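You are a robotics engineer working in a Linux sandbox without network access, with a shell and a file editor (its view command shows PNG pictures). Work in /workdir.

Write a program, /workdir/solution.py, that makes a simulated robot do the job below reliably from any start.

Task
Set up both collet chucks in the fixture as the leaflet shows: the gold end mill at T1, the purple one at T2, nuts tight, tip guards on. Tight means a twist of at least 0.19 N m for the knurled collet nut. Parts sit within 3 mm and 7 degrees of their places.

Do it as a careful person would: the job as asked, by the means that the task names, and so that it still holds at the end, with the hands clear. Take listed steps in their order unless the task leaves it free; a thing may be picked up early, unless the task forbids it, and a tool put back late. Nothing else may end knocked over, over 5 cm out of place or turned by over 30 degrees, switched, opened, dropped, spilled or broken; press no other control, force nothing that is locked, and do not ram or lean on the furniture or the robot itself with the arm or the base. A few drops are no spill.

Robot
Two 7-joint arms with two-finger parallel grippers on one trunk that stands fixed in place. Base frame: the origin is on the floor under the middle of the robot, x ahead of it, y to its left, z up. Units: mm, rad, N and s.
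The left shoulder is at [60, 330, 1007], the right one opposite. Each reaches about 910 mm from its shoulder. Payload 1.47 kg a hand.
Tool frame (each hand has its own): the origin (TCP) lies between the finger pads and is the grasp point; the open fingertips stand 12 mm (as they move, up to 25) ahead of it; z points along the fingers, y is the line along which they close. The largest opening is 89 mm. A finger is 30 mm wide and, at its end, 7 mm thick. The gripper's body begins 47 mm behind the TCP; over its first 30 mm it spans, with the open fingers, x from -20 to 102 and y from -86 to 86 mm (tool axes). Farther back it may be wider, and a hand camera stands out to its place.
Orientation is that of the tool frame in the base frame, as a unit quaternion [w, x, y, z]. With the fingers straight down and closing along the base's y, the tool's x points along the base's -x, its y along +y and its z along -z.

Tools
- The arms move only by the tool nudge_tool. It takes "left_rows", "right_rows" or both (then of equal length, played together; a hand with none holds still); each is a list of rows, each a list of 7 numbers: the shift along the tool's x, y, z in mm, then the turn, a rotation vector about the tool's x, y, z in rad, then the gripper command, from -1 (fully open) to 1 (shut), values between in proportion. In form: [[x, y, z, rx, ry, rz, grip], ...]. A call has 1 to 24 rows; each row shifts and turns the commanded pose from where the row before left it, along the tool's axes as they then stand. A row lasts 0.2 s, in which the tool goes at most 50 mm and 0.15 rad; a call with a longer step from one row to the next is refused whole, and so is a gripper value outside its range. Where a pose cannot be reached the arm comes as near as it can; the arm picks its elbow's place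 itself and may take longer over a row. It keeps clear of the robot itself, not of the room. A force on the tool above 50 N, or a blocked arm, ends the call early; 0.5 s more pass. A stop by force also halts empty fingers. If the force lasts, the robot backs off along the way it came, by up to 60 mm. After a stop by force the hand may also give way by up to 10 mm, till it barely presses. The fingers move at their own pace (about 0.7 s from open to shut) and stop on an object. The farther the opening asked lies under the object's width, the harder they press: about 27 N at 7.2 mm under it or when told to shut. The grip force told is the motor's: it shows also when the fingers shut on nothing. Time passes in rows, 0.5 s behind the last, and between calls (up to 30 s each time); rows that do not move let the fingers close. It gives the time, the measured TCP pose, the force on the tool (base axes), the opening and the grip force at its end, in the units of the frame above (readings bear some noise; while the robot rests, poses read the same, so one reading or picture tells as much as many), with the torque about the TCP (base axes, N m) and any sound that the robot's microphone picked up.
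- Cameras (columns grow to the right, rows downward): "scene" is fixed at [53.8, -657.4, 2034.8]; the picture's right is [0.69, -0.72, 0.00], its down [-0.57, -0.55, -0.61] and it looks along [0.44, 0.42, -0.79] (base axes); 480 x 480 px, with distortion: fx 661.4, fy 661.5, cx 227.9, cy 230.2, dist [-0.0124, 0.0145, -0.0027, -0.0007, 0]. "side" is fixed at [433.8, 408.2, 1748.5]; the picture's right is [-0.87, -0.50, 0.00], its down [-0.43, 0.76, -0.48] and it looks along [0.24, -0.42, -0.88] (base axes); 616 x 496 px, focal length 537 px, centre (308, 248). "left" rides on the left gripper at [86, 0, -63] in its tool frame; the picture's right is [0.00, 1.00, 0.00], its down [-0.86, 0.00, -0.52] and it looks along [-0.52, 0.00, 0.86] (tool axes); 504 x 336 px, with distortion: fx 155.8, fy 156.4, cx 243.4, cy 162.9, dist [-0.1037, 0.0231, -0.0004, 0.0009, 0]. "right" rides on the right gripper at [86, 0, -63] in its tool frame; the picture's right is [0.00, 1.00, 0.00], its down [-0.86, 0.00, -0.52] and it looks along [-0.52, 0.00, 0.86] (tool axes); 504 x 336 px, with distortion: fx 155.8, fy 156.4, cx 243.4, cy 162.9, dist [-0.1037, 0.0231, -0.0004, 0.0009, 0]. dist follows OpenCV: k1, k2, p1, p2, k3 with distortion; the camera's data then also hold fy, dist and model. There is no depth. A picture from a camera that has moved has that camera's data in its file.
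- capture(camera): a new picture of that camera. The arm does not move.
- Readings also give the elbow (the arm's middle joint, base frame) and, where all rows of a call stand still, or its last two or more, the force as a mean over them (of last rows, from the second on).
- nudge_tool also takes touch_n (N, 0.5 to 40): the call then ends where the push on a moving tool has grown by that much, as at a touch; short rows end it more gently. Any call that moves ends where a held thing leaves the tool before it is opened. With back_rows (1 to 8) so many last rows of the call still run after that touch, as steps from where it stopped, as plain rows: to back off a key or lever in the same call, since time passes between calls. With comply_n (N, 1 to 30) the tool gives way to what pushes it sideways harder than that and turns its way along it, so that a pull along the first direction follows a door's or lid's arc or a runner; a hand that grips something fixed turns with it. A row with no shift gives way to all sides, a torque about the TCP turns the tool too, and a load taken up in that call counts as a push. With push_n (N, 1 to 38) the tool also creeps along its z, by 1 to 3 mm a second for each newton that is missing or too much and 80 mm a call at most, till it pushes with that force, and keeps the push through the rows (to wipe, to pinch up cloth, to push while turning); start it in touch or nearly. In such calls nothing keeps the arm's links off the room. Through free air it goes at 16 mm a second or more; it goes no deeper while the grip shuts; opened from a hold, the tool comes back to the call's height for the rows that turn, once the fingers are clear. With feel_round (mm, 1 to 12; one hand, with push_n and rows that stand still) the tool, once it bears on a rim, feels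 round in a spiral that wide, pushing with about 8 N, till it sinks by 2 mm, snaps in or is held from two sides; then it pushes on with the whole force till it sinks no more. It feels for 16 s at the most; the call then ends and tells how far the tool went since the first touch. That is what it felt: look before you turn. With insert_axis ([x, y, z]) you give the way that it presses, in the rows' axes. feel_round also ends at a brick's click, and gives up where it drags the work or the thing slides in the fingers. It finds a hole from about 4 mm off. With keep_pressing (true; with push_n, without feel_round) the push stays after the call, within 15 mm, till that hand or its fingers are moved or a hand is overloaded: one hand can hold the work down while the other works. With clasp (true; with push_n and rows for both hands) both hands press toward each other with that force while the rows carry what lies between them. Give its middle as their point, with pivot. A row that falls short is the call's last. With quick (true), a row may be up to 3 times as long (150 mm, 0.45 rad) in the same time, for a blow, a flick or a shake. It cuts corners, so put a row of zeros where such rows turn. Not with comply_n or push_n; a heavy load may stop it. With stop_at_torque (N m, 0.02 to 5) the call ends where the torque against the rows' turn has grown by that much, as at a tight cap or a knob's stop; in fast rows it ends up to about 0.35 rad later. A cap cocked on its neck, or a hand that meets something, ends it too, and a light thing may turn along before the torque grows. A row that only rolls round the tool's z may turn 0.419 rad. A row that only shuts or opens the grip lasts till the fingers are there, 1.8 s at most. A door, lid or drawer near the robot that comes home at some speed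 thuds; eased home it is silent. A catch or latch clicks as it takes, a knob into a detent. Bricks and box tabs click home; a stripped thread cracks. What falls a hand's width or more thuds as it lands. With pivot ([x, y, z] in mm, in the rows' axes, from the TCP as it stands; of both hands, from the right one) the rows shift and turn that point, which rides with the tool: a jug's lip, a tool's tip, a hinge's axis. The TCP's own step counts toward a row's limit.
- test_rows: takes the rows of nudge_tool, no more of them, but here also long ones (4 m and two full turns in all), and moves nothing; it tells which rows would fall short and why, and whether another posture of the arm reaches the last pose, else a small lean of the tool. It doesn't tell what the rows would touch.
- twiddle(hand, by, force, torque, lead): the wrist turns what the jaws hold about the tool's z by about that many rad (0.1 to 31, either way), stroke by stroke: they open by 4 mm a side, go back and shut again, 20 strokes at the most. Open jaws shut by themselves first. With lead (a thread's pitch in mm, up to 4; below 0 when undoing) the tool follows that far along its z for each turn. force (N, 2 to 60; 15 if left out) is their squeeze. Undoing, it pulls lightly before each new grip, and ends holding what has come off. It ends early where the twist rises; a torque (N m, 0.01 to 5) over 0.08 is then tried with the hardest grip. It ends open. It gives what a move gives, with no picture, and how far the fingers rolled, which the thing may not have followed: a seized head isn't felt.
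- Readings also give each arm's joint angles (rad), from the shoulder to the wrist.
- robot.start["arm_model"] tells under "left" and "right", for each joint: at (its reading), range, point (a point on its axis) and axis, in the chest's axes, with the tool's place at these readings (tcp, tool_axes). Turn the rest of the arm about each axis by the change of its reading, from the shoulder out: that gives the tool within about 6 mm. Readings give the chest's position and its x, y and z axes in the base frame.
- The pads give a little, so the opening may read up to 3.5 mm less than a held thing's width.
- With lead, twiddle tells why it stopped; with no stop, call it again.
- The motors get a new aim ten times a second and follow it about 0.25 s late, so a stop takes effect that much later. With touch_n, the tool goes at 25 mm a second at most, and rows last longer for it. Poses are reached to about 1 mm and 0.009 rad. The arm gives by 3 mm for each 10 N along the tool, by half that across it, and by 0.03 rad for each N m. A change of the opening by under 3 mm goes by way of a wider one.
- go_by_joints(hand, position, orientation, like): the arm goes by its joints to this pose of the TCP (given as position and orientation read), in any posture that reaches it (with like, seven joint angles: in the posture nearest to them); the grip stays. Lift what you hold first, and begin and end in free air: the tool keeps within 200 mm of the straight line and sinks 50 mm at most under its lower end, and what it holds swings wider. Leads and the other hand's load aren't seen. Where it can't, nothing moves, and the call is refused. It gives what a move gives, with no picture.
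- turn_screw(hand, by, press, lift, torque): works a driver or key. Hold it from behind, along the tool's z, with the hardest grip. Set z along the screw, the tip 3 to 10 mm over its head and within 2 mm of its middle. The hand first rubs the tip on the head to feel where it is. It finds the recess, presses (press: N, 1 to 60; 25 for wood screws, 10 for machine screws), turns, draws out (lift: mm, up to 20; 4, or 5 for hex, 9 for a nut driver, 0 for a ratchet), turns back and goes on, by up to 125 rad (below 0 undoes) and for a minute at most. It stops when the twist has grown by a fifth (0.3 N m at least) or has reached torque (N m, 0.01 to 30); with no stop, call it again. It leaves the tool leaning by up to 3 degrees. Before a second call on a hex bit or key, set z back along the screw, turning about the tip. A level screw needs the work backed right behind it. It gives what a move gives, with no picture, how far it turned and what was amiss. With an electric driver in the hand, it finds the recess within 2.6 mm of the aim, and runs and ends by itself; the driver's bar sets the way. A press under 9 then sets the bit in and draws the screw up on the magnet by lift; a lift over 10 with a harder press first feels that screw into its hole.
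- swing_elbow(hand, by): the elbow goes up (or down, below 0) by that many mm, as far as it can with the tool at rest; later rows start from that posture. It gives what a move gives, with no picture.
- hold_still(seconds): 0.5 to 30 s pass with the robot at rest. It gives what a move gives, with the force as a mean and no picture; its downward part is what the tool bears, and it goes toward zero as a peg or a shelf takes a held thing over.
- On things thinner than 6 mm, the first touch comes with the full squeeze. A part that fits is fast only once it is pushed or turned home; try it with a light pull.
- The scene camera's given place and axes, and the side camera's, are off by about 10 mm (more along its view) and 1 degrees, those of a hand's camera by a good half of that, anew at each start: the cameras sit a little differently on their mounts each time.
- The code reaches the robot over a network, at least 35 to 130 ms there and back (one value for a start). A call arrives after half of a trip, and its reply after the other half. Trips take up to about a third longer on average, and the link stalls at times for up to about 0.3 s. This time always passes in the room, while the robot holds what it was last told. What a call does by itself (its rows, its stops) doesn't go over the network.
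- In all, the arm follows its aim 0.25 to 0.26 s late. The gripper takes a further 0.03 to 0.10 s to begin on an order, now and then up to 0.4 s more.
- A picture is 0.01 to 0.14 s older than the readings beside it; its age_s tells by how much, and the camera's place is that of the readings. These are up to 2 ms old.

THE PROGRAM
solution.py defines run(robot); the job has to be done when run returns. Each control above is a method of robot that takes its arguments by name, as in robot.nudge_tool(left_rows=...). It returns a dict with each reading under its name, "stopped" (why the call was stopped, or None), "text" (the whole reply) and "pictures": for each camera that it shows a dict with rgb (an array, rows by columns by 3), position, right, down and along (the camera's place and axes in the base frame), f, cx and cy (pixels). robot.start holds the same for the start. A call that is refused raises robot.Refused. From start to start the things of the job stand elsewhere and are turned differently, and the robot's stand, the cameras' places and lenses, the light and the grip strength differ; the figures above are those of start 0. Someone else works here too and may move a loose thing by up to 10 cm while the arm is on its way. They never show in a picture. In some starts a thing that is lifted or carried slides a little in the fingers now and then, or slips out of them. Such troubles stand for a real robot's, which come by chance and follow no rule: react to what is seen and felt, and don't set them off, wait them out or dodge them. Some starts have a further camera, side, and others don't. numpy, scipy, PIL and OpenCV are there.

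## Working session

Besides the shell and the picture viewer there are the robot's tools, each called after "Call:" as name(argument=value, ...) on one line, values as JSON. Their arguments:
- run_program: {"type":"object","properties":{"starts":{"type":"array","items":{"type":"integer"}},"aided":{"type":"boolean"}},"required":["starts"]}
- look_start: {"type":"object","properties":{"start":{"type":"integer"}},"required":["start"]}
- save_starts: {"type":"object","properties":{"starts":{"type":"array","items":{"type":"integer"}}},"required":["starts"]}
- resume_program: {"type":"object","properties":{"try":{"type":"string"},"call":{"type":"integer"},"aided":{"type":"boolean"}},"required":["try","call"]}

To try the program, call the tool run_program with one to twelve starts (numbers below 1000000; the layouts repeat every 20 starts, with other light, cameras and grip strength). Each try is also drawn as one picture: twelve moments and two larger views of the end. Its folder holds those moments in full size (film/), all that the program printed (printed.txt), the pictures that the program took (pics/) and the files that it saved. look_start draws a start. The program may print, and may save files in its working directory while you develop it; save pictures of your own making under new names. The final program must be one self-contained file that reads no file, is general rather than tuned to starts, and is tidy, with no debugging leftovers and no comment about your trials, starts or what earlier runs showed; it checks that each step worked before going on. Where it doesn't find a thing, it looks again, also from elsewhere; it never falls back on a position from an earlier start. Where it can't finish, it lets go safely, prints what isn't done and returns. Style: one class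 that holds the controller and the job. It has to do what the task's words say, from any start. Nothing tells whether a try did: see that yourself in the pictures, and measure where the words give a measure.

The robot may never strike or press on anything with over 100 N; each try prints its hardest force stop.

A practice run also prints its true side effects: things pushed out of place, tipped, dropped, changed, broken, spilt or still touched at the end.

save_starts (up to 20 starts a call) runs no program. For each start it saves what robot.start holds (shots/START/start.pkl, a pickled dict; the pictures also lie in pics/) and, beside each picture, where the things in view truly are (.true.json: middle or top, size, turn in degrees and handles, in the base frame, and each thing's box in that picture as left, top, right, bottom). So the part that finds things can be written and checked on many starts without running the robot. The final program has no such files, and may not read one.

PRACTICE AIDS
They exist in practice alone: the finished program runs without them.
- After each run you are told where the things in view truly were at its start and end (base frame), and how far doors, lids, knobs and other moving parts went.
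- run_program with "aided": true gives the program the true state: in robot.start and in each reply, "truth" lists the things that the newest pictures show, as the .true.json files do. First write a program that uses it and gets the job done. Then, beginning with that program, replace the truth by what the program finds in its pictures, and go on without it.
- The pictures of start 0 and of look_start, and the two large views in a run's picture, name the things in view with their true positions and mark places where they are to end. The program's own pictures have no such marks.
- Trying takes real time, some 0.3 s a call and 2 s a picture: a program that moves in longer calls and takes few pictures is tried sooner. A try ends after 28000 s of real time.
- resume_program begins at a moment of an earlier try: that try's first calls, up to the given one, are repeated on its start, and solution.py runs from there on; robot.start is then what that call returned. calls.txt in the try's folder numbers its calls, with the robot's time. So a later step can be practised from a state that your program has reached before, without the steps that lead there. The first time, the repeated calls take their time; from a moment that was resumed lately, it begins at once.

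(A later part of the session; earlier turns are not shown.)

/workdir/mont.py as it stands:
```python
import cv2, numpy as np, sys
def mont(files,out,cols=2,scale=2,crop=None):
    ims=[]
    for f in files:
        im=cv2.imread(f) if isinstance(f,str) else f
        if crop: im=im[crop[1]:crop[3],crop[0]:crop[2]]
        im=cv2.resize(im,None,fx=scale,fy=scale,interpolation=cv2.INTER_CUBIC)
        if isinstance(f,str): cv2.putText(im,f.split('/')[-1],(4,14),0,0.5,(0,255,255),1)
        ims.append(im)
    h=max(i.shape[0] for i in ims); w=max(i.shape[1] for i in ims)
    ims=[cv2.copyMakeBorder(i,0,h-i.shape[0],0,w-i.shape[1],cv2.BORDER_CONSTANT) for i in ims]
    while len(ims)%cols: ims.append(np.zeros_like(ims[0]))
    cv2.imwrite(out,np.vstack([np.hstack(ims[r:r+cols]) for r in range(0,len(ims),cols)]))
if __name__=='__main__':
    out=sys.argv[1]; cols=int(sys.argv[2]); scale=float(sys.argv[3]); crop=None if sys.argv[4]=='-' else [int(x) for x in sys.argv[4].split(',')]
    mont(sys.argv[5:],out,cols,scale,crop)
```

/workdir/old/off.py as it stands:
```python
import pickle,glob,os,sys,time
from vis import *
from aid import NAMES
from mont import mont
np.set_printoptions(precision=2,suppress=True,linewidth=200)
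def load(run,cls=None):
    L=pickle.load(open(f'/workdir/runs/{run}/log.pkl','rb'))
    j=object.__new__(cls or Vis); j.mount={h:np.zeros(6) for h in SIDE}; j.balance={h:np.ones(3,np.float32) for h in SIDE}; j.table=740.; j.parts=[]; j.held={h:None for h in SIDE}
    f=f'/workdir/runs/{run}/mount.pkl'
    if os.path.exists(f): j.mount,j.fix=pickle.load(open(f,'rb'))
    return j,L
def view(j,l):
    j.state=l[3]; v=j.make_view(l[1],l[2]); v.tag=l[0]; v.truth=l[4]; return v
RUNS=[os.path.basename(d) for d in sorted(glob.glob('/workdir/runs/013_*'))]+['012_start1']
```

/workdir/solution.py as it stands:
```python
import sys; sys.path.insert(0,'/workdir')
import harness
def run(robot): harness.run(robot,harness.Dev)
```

```bash
cd /workdir; cp old/sol_041.py solution.py; for d in runs/042_start*; do echo -n "$d: "; grep -o "tw[-0-9.]*$" $d/dev.txt | tr '\n' ' '; echo; done; echo; grep -v "rims" runs/042_start66/dev.txt | cut -c1-250 | head -90
```

```text
runs/042_start65: tw0.38 tw0.34 
runs/042_start66: tw0.35 
runs/042_start67: tw0.55 tw0.32 
runs/042_start68: tw0.36 tw0.50 
runs/042_start69: tw0.36 tw0.54 
runs/042_start70: tw0.34 tw0.32 
runs/042_start71: tw0.33 tw0.33 
runs/042_start72: tw0.32 tw0.35 
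runs/042_start73: tw0.33 tw0.35 
runs/042_start74: tw0.33 tw0.35 
runs/042_start75: tw0.34 tw0.34 
runs/042_start76: tw0.34 

    miss [-1.3 -4.1 -2.8  0.4  0.1  0. ] rows 7 call 17 [ 69.  49. -51.  83.  10.  48.  62.] []
  touch over end [-1.1 -0.3 26. ] stopped in row 24 (right hand) F [-0.1  0.5 -0.1] gap 0.1 call 22
  touch over end [ 2.2  1.4 22.8] stopped in row 7 (left hand):  F [ 0.3 -0.5  0.6] gap 0.2 call 41
STEP fit c 0 t 66.6 call 43
stock #16/4 leafl 2/-0 chuck 4/-1 end m 4/-1 c 1.3 q0.67 c 1.1 q0.63 pem 1.8 q0.60 gem 0.8 q0.88 n 0.6 q0.65 n 0.7 q0.61 btg 0.6 q0.67 ytg 0.6 q0.67 bc 1.0 q0.26 yc 1.3 q0.28
  plan [695.2 150.  806.5] left cost 0.0 az -6->-26 tilt 24->24 roll 0  call 56
    miss [-2.9 -4.1 -2.6  0.  -0.1 -0.6] rows 10 call 57 [  8.  23.   9. 103. -15.  31.  21.] []
  refine #16 q0.55 a1048 err [ 0.7 -0.7 -0.5] tilt 0 yaw 24
  refine #17 q0.50 a1173 err [ 0.9 -0.7 -0.5] tilt 0 yaw 24
  refine #18 q0.49 a2577 err [ 1.2 -0.2 -0.5] tilt 0 yaw 24
    ['heard: thud']
  SETBACK stopped in row 7 (left hand): the held thing left the tool; the commanded pose is now the measured one t 99.4 call 66 [ 0.3  0.7  0.3  1.2 -0.2  0.8  0.1] 0.3
  release foot [721.9   4.6 855.5] gap 0.3
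  inspect #21 c q 0.3 off None seat err [  94.3 -110.2   54.5] tilt 73 yaw 2
  SETBACK the chuck is not on its station t 106.7 call 73 [ 0.3  0.4  0.2  1.9 -0.3  0.4  0.2] 88.9
stock #25/4 leafl 3/-0 chuck 3/-3 end m 4/-1 c 1.5 q0.67 pem 1.5 q0.59 gem 0.8 q0.88 c!lying 1.7 q0.59 n 0.6 q0.64 n 0.7 q0.61 btg 0.7 q0.68 ytg 0.6 q0.66 bc 0.7 q0.27 yc 1.3 q0.30
  plan [680.4 238.6 806.5] left cost 0.0 az -8->-26 tilt 24->24 roll 0  call 88
  refine #25 q0.58 a1086 err [ 0.4 -1.1 -0.5] tilt 0 yaw -18
  refine #26 q0.53 a1178 err [ 0.6 -1.1 -0.5] tilt 0 yaw -18
  refine #27 q0.55 a2691 err [ 0.4 -1.1 -0.5] tilt 0 yaw -18
  touch over end [ 1.8 -0.6 16.6] stopped in row 15 (left hand): F [-1.3  0.8 -3.1] gap 33.3 call 101
  release foot [725.7   3.8 766.1] gap 33.3
    miss [-4.1  3.2  0.5 -0.2 -0.3  0.2] rows 6 call 107 [ 24.  25.  11. 108. -13.  20.  11.] []
  inspect #30 c q 0.98 off [1. 0. 6.] seat err [-1.7  0.8 -7.5] tilt 0 yaw -40
STEP key_in  0 t 159.2 call 108
    miss [ 5.6 -1.4 -0.5  0.1  0.1  0. ] rows 9 call 109 [ 40.  47. -14.  71. -16.  46.  61.] []
  turn10 -10 dz -7.2  tq -0.00 F [ 0.   3.2 -0.2] call 118
    miss [ 3.   0.5 -6.3  0.3 -0.2  0.1] rows 4 call 120 [ 16.  41.  13.  86. -12.  26.   3.] []
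  touch over end [-0.6 -0.3  7. ] None F [-6.2  6.4  9.3] gap 34.4 call 120
  inspect #32 c q 0.97 off [ 0.  0. -1.] seat err [ 0.3 -0.2 -0.5] tilt 0 yaw -88
STEP fit c 1 t 185.8 call 128
  examine #34 lying q0.54 err [ 0.5 -0.  -0.5] tilt 73 yaw 2 hd 91
  plan [629.5 115.  761.5] left cost 29.6 az 263->263 tilt -24->-24 roll -24 RELAY call 133
  refine #34 q0.61 a2746 err [ 1.5  0.  -0.5] tilt 73 yaw 2 hd 91
  refine #35 q0.61 a2589 err [ 1.9 -0.1 -0.5] tilt 73 yaw 2 hd 91
  SETBACK stopped in row 14 (left hand): the force on the tool changed by as much as was asked; the commanded pose now lies on the row's line, as far along as the tool got t 200.0 call 139 [ 0.5  0.6  0.1  1.8 -0.9  0.8 -0.4] 41.7
stock #40/4 leafl 2/-0 chuck 4/-7 end m 1/-1 pem 1.8 q0.61 gem 0.8 q0.86 c!lying 2.5 q0.59 n 0.6 q0.62 n 0.7 q0.60 btg 0.6 q0.67 ytg 0.4 q0.70 bc 0.7 q0.26 yc 1.3 q0.30
    miss [ 3.2 -3.3  4.8 -0.1  0.1 -0.4] rows 5 call 152 [ -1. -29.   1. 145.   1.  44.  -0.] []
  examine #42 lying q0.54 err [ 1.  -0.2 -0.5] tilt 73 yaw 2 hd 88
  SETBACK there is no way to grasp the chuck t 228.8 call 157 [ 0.4  0.4  0.1  2.2 -0.2  0.3  0.2] 88.4
stock #46/4 leafl 3/-0 chuck 2/-4 end m 2/-2 pem 1.9 q0.65 gem 0.8 q0.88 c!lying 2.8 q0.60 n 0.6 q0.60 n 0.7 q0.65 btg 1.6 q0.73 bc 0.9 q0.21 ytg 0.7 q0.76 yc 1.7 q0.29
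    miss [-5.1  0.3 -2.7 -0.1 -0.   0. ] rows 6 call 184 [ 15.   5.  12. 132.  -3.  34.   7.] []
    miss [ 2.2 -5.   1.6  0.2 -0.1  0. ] rows 10 call 186 [  2. -30.  -1. 145.  -1.  45.   1.] []
stock #60/18 leafl 2/-0 chuck 2/-3 end m 1/-3 pem 1.6 q0.80 gem 0.7 q1.01 c!lying 1.9 q0.50 n 0.8 q0.65 n 0.6 q0.53 bc 0.9 q0.41 ytg 1.1 q0.87 btg 1.6 q0.76 yc 1.7 q0.37
  examine #62 lying q0.55 err [ 1.2  0.6 -0.5] tilt 73 yaw 2 hd 88
  SETBACK there is no way to grasp the chuck t 309.9 call 203 [ 0.4  0.4  0.1  2.2 -0.2  0.3  0.2] 88.4
stock #66/4 leafl 2/-0 chuck 0/-3 end m 4/1 pem 1.6 q0.61 gem 0.7 q0.88 c!lying 2.5 q0.58 n 1.6 q0.67 n 1.3 q0.59 btg 0.9 q0.67 bc 0.6 q0.28 ytg 0.4 q0.75 yc 1.0 q0.31
    miss [-5.  -0.1  1.9  0.1 -0.4 -0.1] rows 8 call 238 [  6.  12.   5. 127.   0.  25.  -4.] []
stock #80/18 leafl 4/-0 chuck 2/-4 end m 2/-1 pem 1.4 q0.80 gem 0.8 q1.02 c!lying 2.0 q0.52 n 0.6 q0.65 n 0.6 q0.54 bc 0.9 q0.40 btg 1.6 q0.76 yc 1.7 q0.39 ytg 1.1 q0.86
  examine #82 lying q0.55 err [ 1.1 -0.4 -0.5] tilt 73 yaw 2 hd 87
  SETBACK there is no way to grasp the chuck t 390.9 call 249 [ 0.4  0.4  0.1  2.2 -0.2  0.3  0.2] 88.4
stock #86/4 leafl 2/-0 chuck 4/-8 end m 5/-2 pem 1.4 q0.59 gem 0.7 q0.88 c!lying 3.0 q0.58 n 0.6 q0.64 n 0.9 q0.60 btg 1.4 q0.65 ytg 0.6 q0.70 bc 0.6 q0.29 yc 1.0 q0.31
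    miss [-1.8  3.6 -3.4 -0.4  0.1 -0.2] rows 7 call 266 [ 23.  21.   7. 127. -10.  17.  12.] []
  examine #88 lying q0.55 err [ 1.5  0.1 -0.5] tilt 73 yaw 2 hd 88
  SETBACK there is no way to grasp the chuck t 417.8 call 267 [ 0.4  0.4  0.1  2.2 -0.2  0.3  0.2] 88.4
stock #92/4 leafl 2/-0 chuck 3/-4 end m 0/-3 pem 1.0 q0.48 gem 1.2 q0.92 c!lying 1.7 q0.57 n 1.1 q0.59 n 1.4 q0.72 btg 1.3 q0.64 ytg 1.1 q0.77 bc 0.6 q0.21 yc 1.9 q0.28
stock #106/18 leafl 3/-0 chuck 4/-7 end m 2/-2 pem 1.9 q0.80 gem 0.7 q1.00 c!lying 2.4 q0.51 n 0.7 q0.63 n 0.9 q0.51 bc 0.9 q0.41 btg 1.6 q0.80 yc 1.1 q0.38 ytg 0.7 q0.85
  examine #108 lying q0.56 err [ 1.6 -0.1 -0.5] tilt 73 yaw 2 hd 87
  SETBACK there is no way to grasp the chuck t 502.7 call 313 [ 0.4  0.4  0.1  2.2 -0.2  0.3  0.2] 88.4
stock #112/4 leafl 2/-0 chuck 1/-3 end m 2/-0 gem 0.6 q0.89 pem 1.6 q0.56 c!lying 2.5 q0.57 n 1.6 q0.68 n 0.9 q0.57 btg 1.4 q0.67 bc 0.6 q0.27 ytg 0.4 q0.74 yc 0.7 q0.31
    miss [ 6.2 -1.6  3.6  0.1 -0.3 -0. ] rows 10 call 352 [ -3.   4.  -6. 134.   1.  36.  -6.] []
    miss [-3.9  2.4 -1.8 -0.4  0.6  0.5] rows 6 call 355 [  9.   2.   6. 136.  -1.  36.   6.] []
stock #126/18 leafl 3/-0 chuck 2/-4 end m 2/-2 pem 1.7 q0.76 gem 0.7 q1.00 c!lying 1.5 q0.50 n 1.4 q0.64 n 0.9 q0.51 bc 1.1 q0.39 btg 1.6 q0.78 ytg 0.7 q0.86 yc 1.3 q0.37
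  examine #128 lying q0.55 err [ 1.2  0.  -0.5] tilt 73 yaw 2 hd 88
  SETBACK there is no way to grasp the chuck t 586.0 call 360 [ 0.4  0.4  0.1  2.2 -0.2  0.3  0.2] 88.4
stock #132/4 leafl 4/-0 chuck 3/-2 end m 1/-1 pem 1.4 q0.63 gem 0.8 q0.90 c!lying 3.2 q0.60 n 0.6 q0.63 n 0.9 q0.58 btg 0.6 q0.67 ytg 0.6 q0.67 bc 0.7 q0.27 yc 0.7 q0.32
  examine #134 lying q0.58 err [ 1.9 -0.2 -0.5] tilt 73 yaw 2 hd 87
  SETBACK there is no way to grasp the chuck t 612.0 call 378 [ 0.4  0.4  0.1  2.2 -0.2  0.3  0.2] 88.4
    miss [-2.2  4.3  1.9 -0.2  0.3  0.2] rows 6 call 385 [ 15. -31. -13. 146. -10.  45.   8.] []
stock #138/4 leafl 3/-0 chuck 3/-3 end m 1/-2 pem 1.6 q0.61 gem 0.8 q0.89 c!lying 3.2 q0.60 n 0.9 q0.62 n 1.1 q0.64 btg 0.9 q0.66 ytg 0.4 q0.79 bc 1.0 q0.31 yc 1.3 q0.32
    miss [-2.4  2.7 -4.2  0.1  0.4 -0.1] rows 5 call 399 [ -5.   7.  -5. 131.   3.  32.  -7.] []
    miss [ 3.7 -1.1  3.2  0.1 -0.4 -0. ] rows 6 call 401 [  8.   9.   4. 130.  -3.  32.   7.] []
stock #152/18 leafl 3/-0 chuck 2/-3 end m 1/-2 pem 1.7 q0.79 gem 0.7 q1.01 c!lying 2.4 q0.52 n 0.6 q0.64 n 0.9 q0.50 bc 0.9 q0.39 btg 1.6 q0.79 ytg 1.1 q0.87 yc 1.1 q0.36
  examine #154 lying q0.55 err [ 0.8 -0.2 -0.5] tilt 73 yaw 2 hd 88
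  SETBACK there is no way to grasp the chuck t 695.2 call 424 [ 0.4  0.4  0.1  2.2 -0.2  0.3  0.2] 88.4
stock #158/4 leafl 6/-0 chuck 1/-3 end m 3/-1 pem 1.1 q0.59 gem 0.5 q0.87 c!lying 2.6 q0.58 n 0.7 q0.66 n 0.7 q0.58 btg 0.9 q0.67 bc 0.7 q0.28 ytg 0.4 q0.73 yc 1.3 q0.30
stock #172/18 leafl 2/-0 chuck 2/-3 end m 1/-2 pem 1.8 q0.77 gem 0.7 q1.01 c!lying 1.8 q0.50 n 0.9 q0.64 n 0.9 q0.50 bc 0.9 q0.42 btg 1.6 q0.78 ytg 0.7 q0.87 yc 1.7 q0.37
  examine #174 lying q0.55 err [ 1.1  0.5 -0.5] tilt 73 yaw 2 hd 88
  SETBACK there is no way to grasp the chuck t 772.6 call 470 [ 0.4  0.4  0.1  2.2 -0.2  0.3  0.2] 88.4
STEP fit yc 0 t 775.0 call 472
stock #178/4 leafl 2/-0 chuck 3/-3 end m 1/-2 pem 1.1 q0.64 gem 0.7 q0.88 c!lying 3.7 q0.61 n 0.7 q0.63 n 0.6 q0.60 btg 0.2 q0.66 ytg 0.6 q0.67 bc 0.7 q0.27 yc 1.0 q0.31
    miss [ 5.   0.6 -2.5 -0.5  0.1 -0.1] rows 8 call 483 [  4.  14.   2. 133.   0.  23.  -5.] []
  examine #180 up q0.31 err [-1.5 -0.3 -0.5] tilt 0 yaw 104
  plan [ 590.5 -176.3  757.5] right cost 0.1 az 16->27 tilt 24->24 roll 0  call 487
  refine #180 q0.50 a505 err [-1.  -0.1 -0.5] tilt 0 yaw 104
  refine #181 q0.46 a648 err [-1.2 -0.3 -0.5] tilt 0 yaw 104
  refine #182 q0.49 a1197 err [-1.  -0.3 -0.5] tilt 0 yaw 104
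  touch over end [ 0.4 -0.9 18.3] stopped in row 18 (right hand) F [-1.4 -0.5  0.5] gap 25.3 call 499
  release foot [722.4   4.3 859.7] gap 25.3
  inspect #185 yc q 0.65 0.65 0.42 0.37 off [-0.5 -1.   0. ] seat err [-0.9  0.  -0.5] tilt 0 yaw 109
```

```bash
cd /workdir; grep -v "rims" runs/042_start76/dev.txt | cut -c1-250 | sed -n '/STEP fit gem/,/STEP fit pem/p' | head -80; echo ======; grep -n -B8 -A6 "SETBACK\|force" runs/042_start72/dev.txt | cut -c1-250 | head -60
```

```text
STEP fit gem 0 t 456.0 call 297
  plan [ 767.1 -305.7  778.2] right cost 0.2 az 2->27 tilt 24->24 roll 0  call 298
  refine #78 q0.98 a121 err [ 0.4  0.3 -0.8] tilt 0 yaw 103
  refine #79 q0.96 a166 err [ 0.6 -0.2 -0.8] tilt 0 yaw 103
  refine #80 q1.01 a345 err [ 0.4 -0.2 -0.8] tilt 0 yaw 103
  SETBACK stopped in row 8 (right hand): the held thing left the tool; the commanded pose is now the measured one t 467.5 call 307 [ 0.4  0.5 -0.2  1.8  0.2  0.5 -0.2] 0.1
  release foot [ 719.9 -227.2  828.2] gap 0.1
  inspect #83 gem q 0.76 0.73 0.18 0.00 off None seat err [-69.8 321.9 107.6] tilt 90 yaw 47
  SETBACK the gold end mill is not on its station t 475.2 call 314 [ 0.7  0.4 -0.1  1.8  0.   0.4  0. ] 88.9
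stock #87/4 leafl 4/0 chuck 5/0 end m 6/1 pem 0.4 q0.51 n 1.7 q0.64 n 1.8 q0.62 btg 1.0 q0.69 ytg 0.3 q0.69 gem 12.4 q0.69
  examine #90 lying q0.34 err [  8.7 -27.4 -30.4] tilt 90 yaw 47 hd -39
  SETBACK there is no way to grasp the gold end mill t 503.3 call 334 [-0.1  0.7 -0.1  1.5  0.1  0.4 -0.1] 88.9
stock #94/4 leafl 4/0 chuck 3/1 end m 1/1 pem 0.5 q0.51 n 2.7 q0.69 n 1.7 q0.63 btg 0.7 q0.68 ytg 0.4 q0.67 gem 13.9 q0.63
stock #106/16 leafl 3/0 chuck 4/-1 end m 1/-0 pem 0.3 q0.70 n 1.9 q0.66 n 1.6 q0.63 btg 0.8 q0.70 ytg 0.5 q0.76 gem 225.7 q0.61
  examine #108 up q-0.30 err [-200.3  104.1   -2.4] tilt 90 yaw 47
  SETBACK the gold end mill is no longer where it was t 574.9 call 376 [ 0.3  0.2  0.1  2.3 -0.1  0.5  0.1] 88.9
stock #112/4 leafl 4/0 chuck 1/-3 end m 1/-0 pem 0.3 q0.52 n 2.0 q0.64 n 1.8 q0.55 btg 0.7 q0.67 ytg 0.8 q0.72 gem 12.4 q0.27
stock #122/14 leafl 3/0 chuck 1/-0 end m 1/-0 pem 0.6 q0.73 n 0.6 q0.65 n 1.6 q0.63 btg 0.5 q0.70 ytg 0.5 q0.74 gem 228.1 q0.36
  examine #124 up q-0.31 err [-202.4  105.1   -2.4] tilt 90 yaw 47
  SETBACK the gold end mill is no longer where it was t 636.7 call 414 [ 0.3  0.2  0.1  2.3 -0.1  0.5  0.1] 88.9
stock #128/4 leafl 5/0 chuck 4/-1 end m 2/0 pem 0.4 q0.52 n 2.0 q0.63 n 2.4 q0.62 btg 0.7 q0.69 ytg 0.3 q0.69 gem 11.6 q0.66
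  examine #131 lying q0.39 err [  9.  -23.4 -30.4] tilt 90 yaw 47 hd -48
  SETBACK there is no way to grasp the gold end mill t 665.0 call 434 [-0.1  0.7 -0.1  1.6  0.1  0.4 -0.1] 88.9
stock #135/4 leafl 5/0 chuck 5/0 end m 6/-1 pem 0.4 q0.49 n 1.8 q0.70 n 2.3 q0.60 btg 0.4 q0.68 ytg 0.4 q0.69 gem 13.1 q0.63
stock #145/14 leafl 3/0 chuck 3/-0 end m 2/-0 pem 0.4 q0.69 n 1.6 q0.65 n 1.6 q0.60 btg 0.3 q0.70 ytg 0.5 q0.74 gem 227.8 q0.58
  examine #147 up q-0.31 err [-202.4  104.5   -2.4] tilt 90 yaw 47
  SETBACK the gold end mill is no longer where it was t 729.7 call 472 [ 0.3  0.2  0.1  2.3 -0.1  0.5  0.1] 88.9
stock #151/4 leafl 4/0 chuck 4/-1 end m 2/-0 pem 0.3 q0.52 n 1.7 q0.66 n 1.1 q0.46 btg 1.2 q0.68 ytg 0.3 q0.73 gem 12.4 q0.28
stock #161/14 leafl 3/0 chuck 3/0 end m 1/-0 pem 0.7 q0.74 n 1.5 q0.65 n 1.6 q0.62 btg 0.5 q0.70 ytg 0.5 q0.74 gem 12.3 q0.31
  examine #164 lying q0.38 err [  7.7 -23.1 -30.4] tilt 90 yaw 47 hd -44
  SETBACK there is no way to grasp the gold end mill t 791.8 call 512 [-0.1  0.7 -0.   1.5  0.1  0.4 -0.1] 88.9
stock #168/4 leafl 4/0 chuck 0/-0 end m 1/1 pem 0.7 q0.53 n 2.3 q0.62 n 2.4 q0.63 btg 1.0 q0.67 ytg 0.6 q0.71 gem 11.3 q0.67
  examine #171 lying q0.42 err [  7.  -26.2 -30.4] tilt 90 yaw 47 hd -41
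  SETBACK there is no way to grasp the gold end mill t 820.4 call 532 [-0.   0.7 -0.1  1.5  0.1  0.4 -0.1] 88.9
stock #175/4 leafl 4/0 chuck 5/0 end m 1/-0 pem 0.6 q0.50 n 1.7 q0.62 n 2.4 q0.65 btg 1.0 q0.67 ytg 0.6 q0.73 gem 13.4 q0.62
stock #185/14 leafl 3/0 chuck 3/-0 end m 1/0 pem 0.3 q0.72 n 0.6 q0.64 n 1.7 q0.62 btg 0.7 q0.72 ytg 0.5 q0.74 gem!lying 31.0 q0.84
  examine #188 lying q0.14 err [  7.7  17.2 -30.4] tilt 90 yaw 47 hd -24
  SETBACK there is no way to grasp the gold end mill t 884.2 call 572 [ 0.   0.9 -0.   1.3  0.1  0.4 -0. ] 88.9
stock #192/4 leafl 5/0 chuck 5/-1 end m 3/-0 pem 0.6 q0.53 n 1.7 q0.63 n 2.1 q0.59 btg 0.7 q0.64 ytg 0.8 q0.68 gem 11.1 q0.26
stock #202/14 leafl 3/0 chuck 3/0 end m 2/0 pem 0.5 q0.73 n 1.6 q0.65 n 1.7 q0.62 btg 0.5 q0.70 ytg 0.5 q0.74 gem 226.0 q0.59
  examine #204 up q-0.31 err [-200.8  103.7   -2.4] tilt 90 yaw 47
  SETBACK the gold end mill is no longer where it was t 944.8 call 610 [ 0.3  0.2  0.1  2.3 -0.1  0.5  0.2] 88.9
STEP fit pem 1 t 947.0 call 612
======
10-  plan [719.6 198.3 806.6] left cost 0.0 az -11->-26 tilt 24->24 roll 0  call 56
11-  refine #16 q0.52 a974 err [ 2.1  0.1 -0.4] tilt 0 yaw 37
12-  refine #17 q0.51 a1049 err [ 1.6 -0.2 -0.4] tilt 0 yaw 37
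13-  refine #18 q0.47 a2214 err [ 2.1  0.8 -0.4] tilt 0 yaw 37
14-  touch over end [-0.2  0.9 15.4] stopped in row 16 (left hand): F [-0.2 -0.9 -1.6] gap 33.2 call 69
15-  release foot [725.    5.3 765. ] gap 33.2
16-  inspect #21 c q 0.97 off [0. 1. 6.] seat err [ 0.6 -1.5 -7.4] tilt 0 yaw 19
17-STEP key_in  0 t 118.8 call 76
18:  turn10 -10 dz -7.1  hand): the force on the tool passed its limit a tq -0.03 F [0.  0.4 0.8] call 99
19-    miss [ 4.4  0.1 -9.  -0.5  0.7  1.2] rows 4 call 101 [ 16.  41.  12.  86. -12.  26.   3.] []
20-  touch over end [-0.2  0.  10. ] None F [-3.   4.8 10.4] gap 34.2 call 101
21-  inspect #23 c q 0.97 off [ 1.  0. -1.] seat err [ 0.6  0.5 -0.4] tilt 0 yaw -88
22-STEP fit c 1 t 171.3 call 109
23-  plan [683.6 281.4 806.6] left cost 4.2 az -4->-34 tilt 32->32 roll -0  call 110
24-  refine #23 q0.54 a966 err [ 0.9 -0.6 -0.4] tilt 0 yaw -5
```

```bash
cd /workdir; cat sheet.py; cat off.py; sed -n 60,140p harness.py
```

```text
import sys,pickle,cv2,numpy as np
from mont import mont
def sheet(run,sel=None,out='v/a.png',cols=3,scale=1.2,crop=None):
    L=pickle.load(open(f'runs/{run}/log.pkl','rb')); ims=[]
    for i,l in enumerate(L):
        if sel is not None and i not in sel: continue
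        im=l[2]['rgb'][...,::-1].copy()
        if crop: im=im[crop[1]:crop[3],crop[0]:crop[2]]
        im=cv2.resize(im,None,fx=scale,fy=scale,interpolation=cv2.INTER_CUBIC)
        cv2.putText(im,f'{i} {l[0]} {l[1]}',(4,14),0,0.5,(0,255,255),1); ims.append(im)
    mont(ims,out,cols,1)
if __name__=='__main__':
    L=pickle.load(open(f'runs/{sys.argv[1]}/log.pkl','rb'))
    sheet(sys.argv[1],eval(sys.argv[2]),cols=int(sys.argv[3]),scale=float(sys.argv[4]),crop=eval(sys.argv[5]) if len(sys.argv)>5 else None)
import pickle,glob,os,sys,time,importlib
from sol import *
import sol
from mont import mont
np.set_printoptions(precision=2,suppress=True,linewidth=200)
NAMES={'collet chuck':CHUCK,'knurled collet nut':NUT,'yellow ringed collet':COLLETS[0],'blue ringed collet':COLLETS[1],'gold coated end mill':MILLS[0],'purple coated end mill':MILLS[1],'yellow tip guard':GUARDS[0],'blue tip guard':GUARDS[1]}
class Fake:
    start={'chest position':[0,0,1007.],'arm_model':{'left':{'point':[[60,330,0]]},'right':{'point':[[60,-330,0]]}}}
    Refused=KeyError
    def capture(s,camera): return {'pictures':{camera:s.pic}}
def load(run,cls=None,calibrated=True):
    L=pickle.load(open(f'/workdir/runs/{run}/log.pkl','rb')); j=(cls or ChuckSetter)(Fake())
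    f=f'/workdir/runs/{run}/mount.pkl'
    if calibrated and os.path.exists(f):
        m,fx=pickle.load(open(f,'rb'))
        for a in j.arms:
            a.mount=m[a.name]; x=fx[a.name]; a.fixture=x if np.ndim(x)==2 else frame(x[:3]-84*UP)@spin(x[3])
        j.furniture=[Record(kind=FIXTURE,pose=j.arms[0].fixture)]
    return j,L
def view(j,l):
    j.state=l[3]; j.arm=[a for a in j.arms if a.name==l[1]][0]; j.robot.pic=l[2]; v=ChuckSetter.look(j); v.tag=l[0]; v.truth=l[4]; return v
def truths(L,name):
    return list({tuple(t['centre']):t for l in L for t in (l[4] or []) if t['name']==name}.values())
def posture(p): return 'lying' if lies(p.pose) else 'up' if p.pose[2,2]>0 else 'inverted'
def stock_errors(j,L):
    o=[]
    for t in j.furniture[1:]:
        n='collet chuck leaflet' if t.kind is LEAFLET else t.kind.name; u=truths(L,n)[-1]
        o.append('%s %.0f/%.0f'%(t.kind.name[:5],np.hypot(*(t.pose[:3,3]-u['centre'])[:2]),wrap(2*(heading(t.pose[:3,0])-u['yaw']))/2))
    for p in j.loose:
        n=[k for k,v in NAMES.items() if v is p.kind][0]; e=min([np.linalg.norm(j.middle(p)-u['centre']) for u in truths(L,n)] or [999])
        o.append('%s%s %.1f q%.2f'%(''.join(w[0] for w in p.kind.name.split()),'' if posture(p)=='up' else '!'+posture(p),e,p.quality))
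    return ' '.join(o)+(' MISSING %s'%[k.name for k in j.missing()] if j.missing() else '')
RUNS=[os.path.basename(d) for d in sorted(glob.glob('/workdir/runs/013_*'))]+['012_start1']
        try: o=super().inspect(kind,station); return o
        finally: s.say('  inspect #%d'%len(s.log),short(kind),'q',s.hc[-1] if kind is CHUCK else ' '.join('%.2f'%f.quality for f in s.fits),'off',o,'seat',s.err(kind,s.socket(station)@lift(kind.seat)))
    def plan(s,part,station):
        p=super().plan(part,station); pl=p.pose if p.place is None else p.place
        s.say('  plan',s.middle(part),p.arm.name,'cost %.1f az %.0f->%.0f tilt %.0f->%.0f'%(p.cost,azimuth_of(p.pose),azimuth_of(pl),s.slope(np.linalg.inv(p.pose)),s.slope(np.linalg.inv(pl))),'roll %.0f'%np.degrees(np.arcsin(p.pose[2,1])),'RELAY' if p.place is None else '','call',s.ncall); return p
    def resting_place(s):
        p=super().resting_place(); s.say('  rest',p[:3,3],'az %.0f tilt %.0f'%(azimuth_of(p),s.slope(np.linalg.inv(p))),'call',s.ncall); return p
    def go_by_joints(s,pose,wrist=.9):
        super().go_by_joints(pose,wrist)
        if wrist!=.9: s.say('  bend',np.degrees(s.reading('joint angles')).round(),'gap',s.gap(),'t',s.state['t'])
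    def play(s,poses,trust=.4,**k):
        r=super().play(poses,trust,**k); m=step_between(poses[-1],s.pose())*(1,1,1,100,100,100)
        if not r and np.linalg.norm(m)>5 and 'feel_round' not in k: s.say('    miss',m,'rows',len(poses),'call',s.ncall,np.degrees(s.reading('joint angles')).round(),[l[:150] for l in s.state['text'].split('\n') if 'short' in l])
        return r
    def touch(s,end,force,stride=2.5):
        try: return super().touch(end,force,stride)
        finally: s.say('  touch over end %s'%(s.pose()[:3,3]-end[:3,3]),str(s.state['stopped'])[:30],'F',s.reading('wrist_force'),'gap',s.gap(),'call',s.ncall)
    def release(s):
        if s.load: s.say('  release foot',(s.pose()@s.load.hold)[:3,3],'gap',s.gap())
        super().release()
    def turn(s,station,deg,*a,**k):
        a0=heading(s.pose()[:3,1]); z0=s.pose()[2,3]; r=super().turn(station,deg,*a,**k); dz=s.pose()[2,3]-z0
        if r or (s.gap()<40 and (abs(dz)>1.5 or getattr(s,'loud',0))): s.say('  turn%d %.0f dz %.1f'%(deg,wrap(heading(s.pose()[:3,1])-a0),dz),str(s.state['stopped'])[22:70],'tq %.2f'%ChuckSetter.twist(s,station),'F',s.reading('wrist_force'),'call',s.ncall)
        return r
    def twist(s,station):
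        t=super().twist(station); s.out.write(' tw%.2f'%t+('\n' if t>NUT_TWIST else '')); return t
    def save(s):
        pickle.dump(s.log,open('log.pkl','wb'))
        pickle.dump(({a.name:a.mount for a in s.arms},{a.name:a.fixture for a in s.arms}),open('mount.pkl','wb'))
def run(robot,cls=Dev):
    j=cls(robot); t0=time.process_time()
    try: j.run()
    except Exception: j.say(traceback.format_exc()); print('CRASH')
    j.say('END t',j.state['t'],'calls',j.ncall,'pics',len(j.log),'cpu %.0f'%(time.process_time()-t0)); j.save()
def resumed(robot,run,cls=Dev):
    """Dev object for a resumed try: calibration from the run, things from the truth."""
    j=cls.__new__(cls); st=robot.start
    class R0: start=Fake.start
    ChuckSetter.__init__(j,R0); arms=j.arms
    robot.start.setdefault('arm_model',Fake.start['arm_model'])
    cls.__init__(j,robot)
    m,fx=pickle.load(open(f'/workdir/runs/{run}/mount.pkl','rb'))
    for j.arm in j.arms:
        a=j.arm; a.mount=m[a.name]; a.fixture=fx[a.name]; a.aim=j.pose(); a.parked=np.linalg.norm(a.aim[:3,3]-j.home_pose()[:3,3])<5
        a.opening=0 if j.reading('grasp_force')>5 else min(j.gap()+.3,OPEN)
    j.arm=min(j.arms,key=lambda a:a.parked); j.furniture=[Record(kind=FIXTURE,pose=j.arm.fixture)]
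    return j
def fitted_from_truth(j):
    T={tuple(t['centre']):t for c in ('scene','left','right') for t in (j.robot.capture(camera=c).get('truth') or [])}
    return T
def set_fitted(j,items):
    for kind,st in items: j.fitted.append(Record(kind=kind,pose=j.socket(st)@lift(kind.seat),support='station'))
class Dropper(Dev):
    """Practice only: lets go of parts in mid-carry, to exercise the recovery."""
    P=0.6; KINDS=None
    def __init__(s,r):
        super().__init__(r); s.rng=np.random.default_rng(int(r.start['pictures']['scene']['rgb'][::7,::7].sum())); s.done=set(); s.left=None
    def insert(s,station,azimuth):
        k=(s.load.kind.name,station)
        if k not in s.done and s.rng.random()<s.P and (s.KINDS is None or any(n in k[0] for n in s.KINDS)):
            d=np.linalg.norm((s.socket(station)-s.pose())[:2,3])+150
            s.left=s.rng.uniform(.1,.9)*d if s.load.kind is not CHUCK else s.rng.uniform(90,d+10)
        s.done.add(k)
        try: super().insert(station,azimuth)
        finally: s.left=None
    def play(s,poses,trust=.4,**k):
        if s.left is not None and s.load:
            last=s.arm.aim
            for i,p in enumerate(poses):
                s.left-=np.linalg.norm((p-last)[:3,3]); last=p
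                if s.left<0 and i<23:
                    s.left=None; rows=s.rows(poses[:i+2]); rows[-1][6]=1-2*(s.gap()+12)/OPEN
                    s.state=s.robot.nudge_tool(**{s.arm.name+'_rows':rows+[[0]*6+[rows[-1][6]]]}); s.arm.aim=s.pose()
                    s.say('  DROP',s.load.kind.name,'foot',(s.pose()@s.load.hold)[:3,3],'call',s.ncall); s.set_opening(0)
                    return 'practice drop'
        return super().play(poses,trust,**k)

class Tumbler(Dev):
    """Practice only: picks parts up and lets them fall from a small height, over and over."""
    ROUNDS=15; KINDS=(*GUARDS,*COLLETS,*MILLS,NUT)
    def __init__(s,r):
```

```bash
cd /workdir; python sheet.py 042_start66 "[32,33,34,35,40,41]" 2 1.5; cp v/a.png v/a1.png; python sheet.py 042_start76 "[80,83,84,87,88,89]" 2 1.5; sed -n 140,260p harness.py
```

```text
    def __init__(s,r):
        super().__init__(r); s.rng=np.random.default_rng(int(r.start['pictures']['scene']['rgb'][::7,::7].sum()))
    def tumble(s,kind,station):
        parts=[p for p in s.loose if p.kind is kind]
        if not parts: raise Setback('none found')
        part=min(parts,key=lambda p:abs(p.pose[2,2]-.01)+(p.pose[2,2]>.7))
        plan=s.fetch(part,station)
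        seat=apply(s.socket(station),UP*kind.seat); place=s.placing(part.hold,seat,azimuth_of(plan.place))
        s.carry_to(place); s.travel(lift(kind.entry+60)@place); s.look()
        s.say('  HELD',s.err(kind,s.pose()@part.hold))
        for _ in range(50):
            spot=np.r_[s.rng.uniform(560,640),s.rng.uniform(-20,330)*s.arm.side-50,s.table+s.rng.uniform(25,70)]
            if s.clearance(spot[None]*(1,1,0),s.obstacles())>45: break
        pose=tool_at(spot,s.bearing(spot)+s.rng.uniform(-50,50),s.rng.uniform(10,40))
        s.travel(lift(s.headroom([pose],s.outline()))@pose)
        part.pose=s.pose()@part.hold; part.support='table'; s.say('  DROP',kind.name,part.pose[:3,3]); s.release()
    def run(s):
        s.get_bearings(); s.survey()
        for n in range(s.ROUNDS):
            if n%3==0: kind=s.KINDS[s.rng.integers(len(s.KINDS))]; station=int(s.rng.integers(2))
            s.cur=short(kind); s.say('STEP',s.cur,station,'t',s.state['t'],'call',s.ncall)
            try: s.tumble(kind,station)
            except (Setback,s.robot.Refused) as e: s.report(e); s.let_go()
            s.survey()
        s.park()

class ChuckDropper(Dropper):
    P=1.0; KINDS=['chuck']
    def steps(s): return super().steps()[:4]

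class Forcer(Tumbler):
    """Practice only: like Tumbler, but first takes lying parts by a fallback grasp."""
    ROUNDS=6; KINDS=(CHUCK,)
    def tumble(s,kind,station):
        s.force=True; super().tumble(kind,station)
    def plans(s,part,station):
        P=super().plans(part,station)
        if s.force and lies(part.pose):
            s.force=False; g=part.kind.height if part.kind is not CHUCK else CHUCK.side_grips[1+s.rng.integers(3)][0]
            F=[p for p in P if p.gap==g]; s.rng.shuffle(F[:0]); k=int(s.rng.integers(max(1,min(len(F),25))))
            s.say('  FORCE',g,len(F),k); return F[k:]+P
        return P
    def close_on(s,kind,width):
        try: super().close_on(kind,width)
        finally: s.say('  close',width,s.gap())
    def put_down(s,place):
        p=s.load; super().put_down(place); s.look(); s.say('  LAID',s.err(p.kind,p.pose))

class Keyer(Dev):
    """Practice only: takes the chucks off their keys and keys them again, in several ways."""
    ROUNDS=15; WAYS=('new',)
    def __init__(s,r):
        super().__init__(r); s.rng=np.random.default_rng(int(r.start['pictures']['scene']['rgb'][::7,::7].sum()))
    def true(s,station):
        s.look(); c=[t for t in s.T if NAMES.get(t['name']) is CHUCK]
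        t=min(c,key=lambda t:np.linalg.norm(t['centre']-s.socket(station)[:3,3])); return t
    def unkey(s,station):
        s.use_nearest(s.socket(station)[:3,3]); c=s.socket(station)[:3,3]
        th=s.rng.uniform(12,90)*s.rng.choice((-1,1))
        point=apply(s.socket(station),UP*(CHUCK.seat+CHUCK.grip)); g=tool_at(point,s.bearing(point)-th/2,28)
        s.travel(s.raised(g)); s.set_opening(48); s.go(g,stride=10); s.close_on(CHUCK,34)
        s.go(lift(14)@s.arm.aim,stride=4); s.go(*arc(s.arm.aim,c,th,6)); s.play(line(s.arm.aim,lift(-10)@s.arm.aim,2.5),trust=0,touch_n=8)
        s.set_opening(50); s.withdraw()
    def tell(s,station,tag,a0,z0):
        s.say('   ',tag,'%.0f dz %.1f'%(wrap(heading(s.pose()[:3,1])-a0),s.pose()[2,3]-z0),str(s.state['stopped'])[22:70],'tq %.2f'%ChuckSetter.twist(s,station),'F',s.reading('wrist_force'))
    def way(s,name,station):
        s.loud=1
        try: s.key_in(station)
        except Setback as e: s.report(e)
    def run(s):
        s.get_bearings(); s.persist(s.fit,CHUCK,0); 
        s.persist(s.key_in,0); s.persist(s.fit,CHUCK,1); s.persist(s.key_in,1)
        for n in range(s.ROUNDS):
            station=int(n>=s.ROUNDS*2//3); name=s.WAYS[n%len(s.WAYS)]
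            try:
                if s.true(station)['centre'][2]<819: s.unkey(station)
                t=s.true(station); s.say('ROUND',name,station,'yaw %.0f togo %.0f z %.0f'%(t['yaw'],(t['yaw']-90)%180,t['centre'][2]),'call',s.ncall); t0=s.state['t']
                s.way(name,station); t=s.true(station)
                s.say('RESULT',name,station,'OK' if t['centre'][2]<819 else 'FAIL','yaw %.0f tilt %s t %.0f'%(t['yaw'],t['tilt'],s.state['t']-t0))
            except s.troubles as e: s.report(e); s.let_go()
        s.park()

class Surveyor(Dev):
    """Practice only: calibrates and surveys from several turns."""
    def run(s):
        s.get_bearings()
        for turn in (0,25): s.survey(turn)
```

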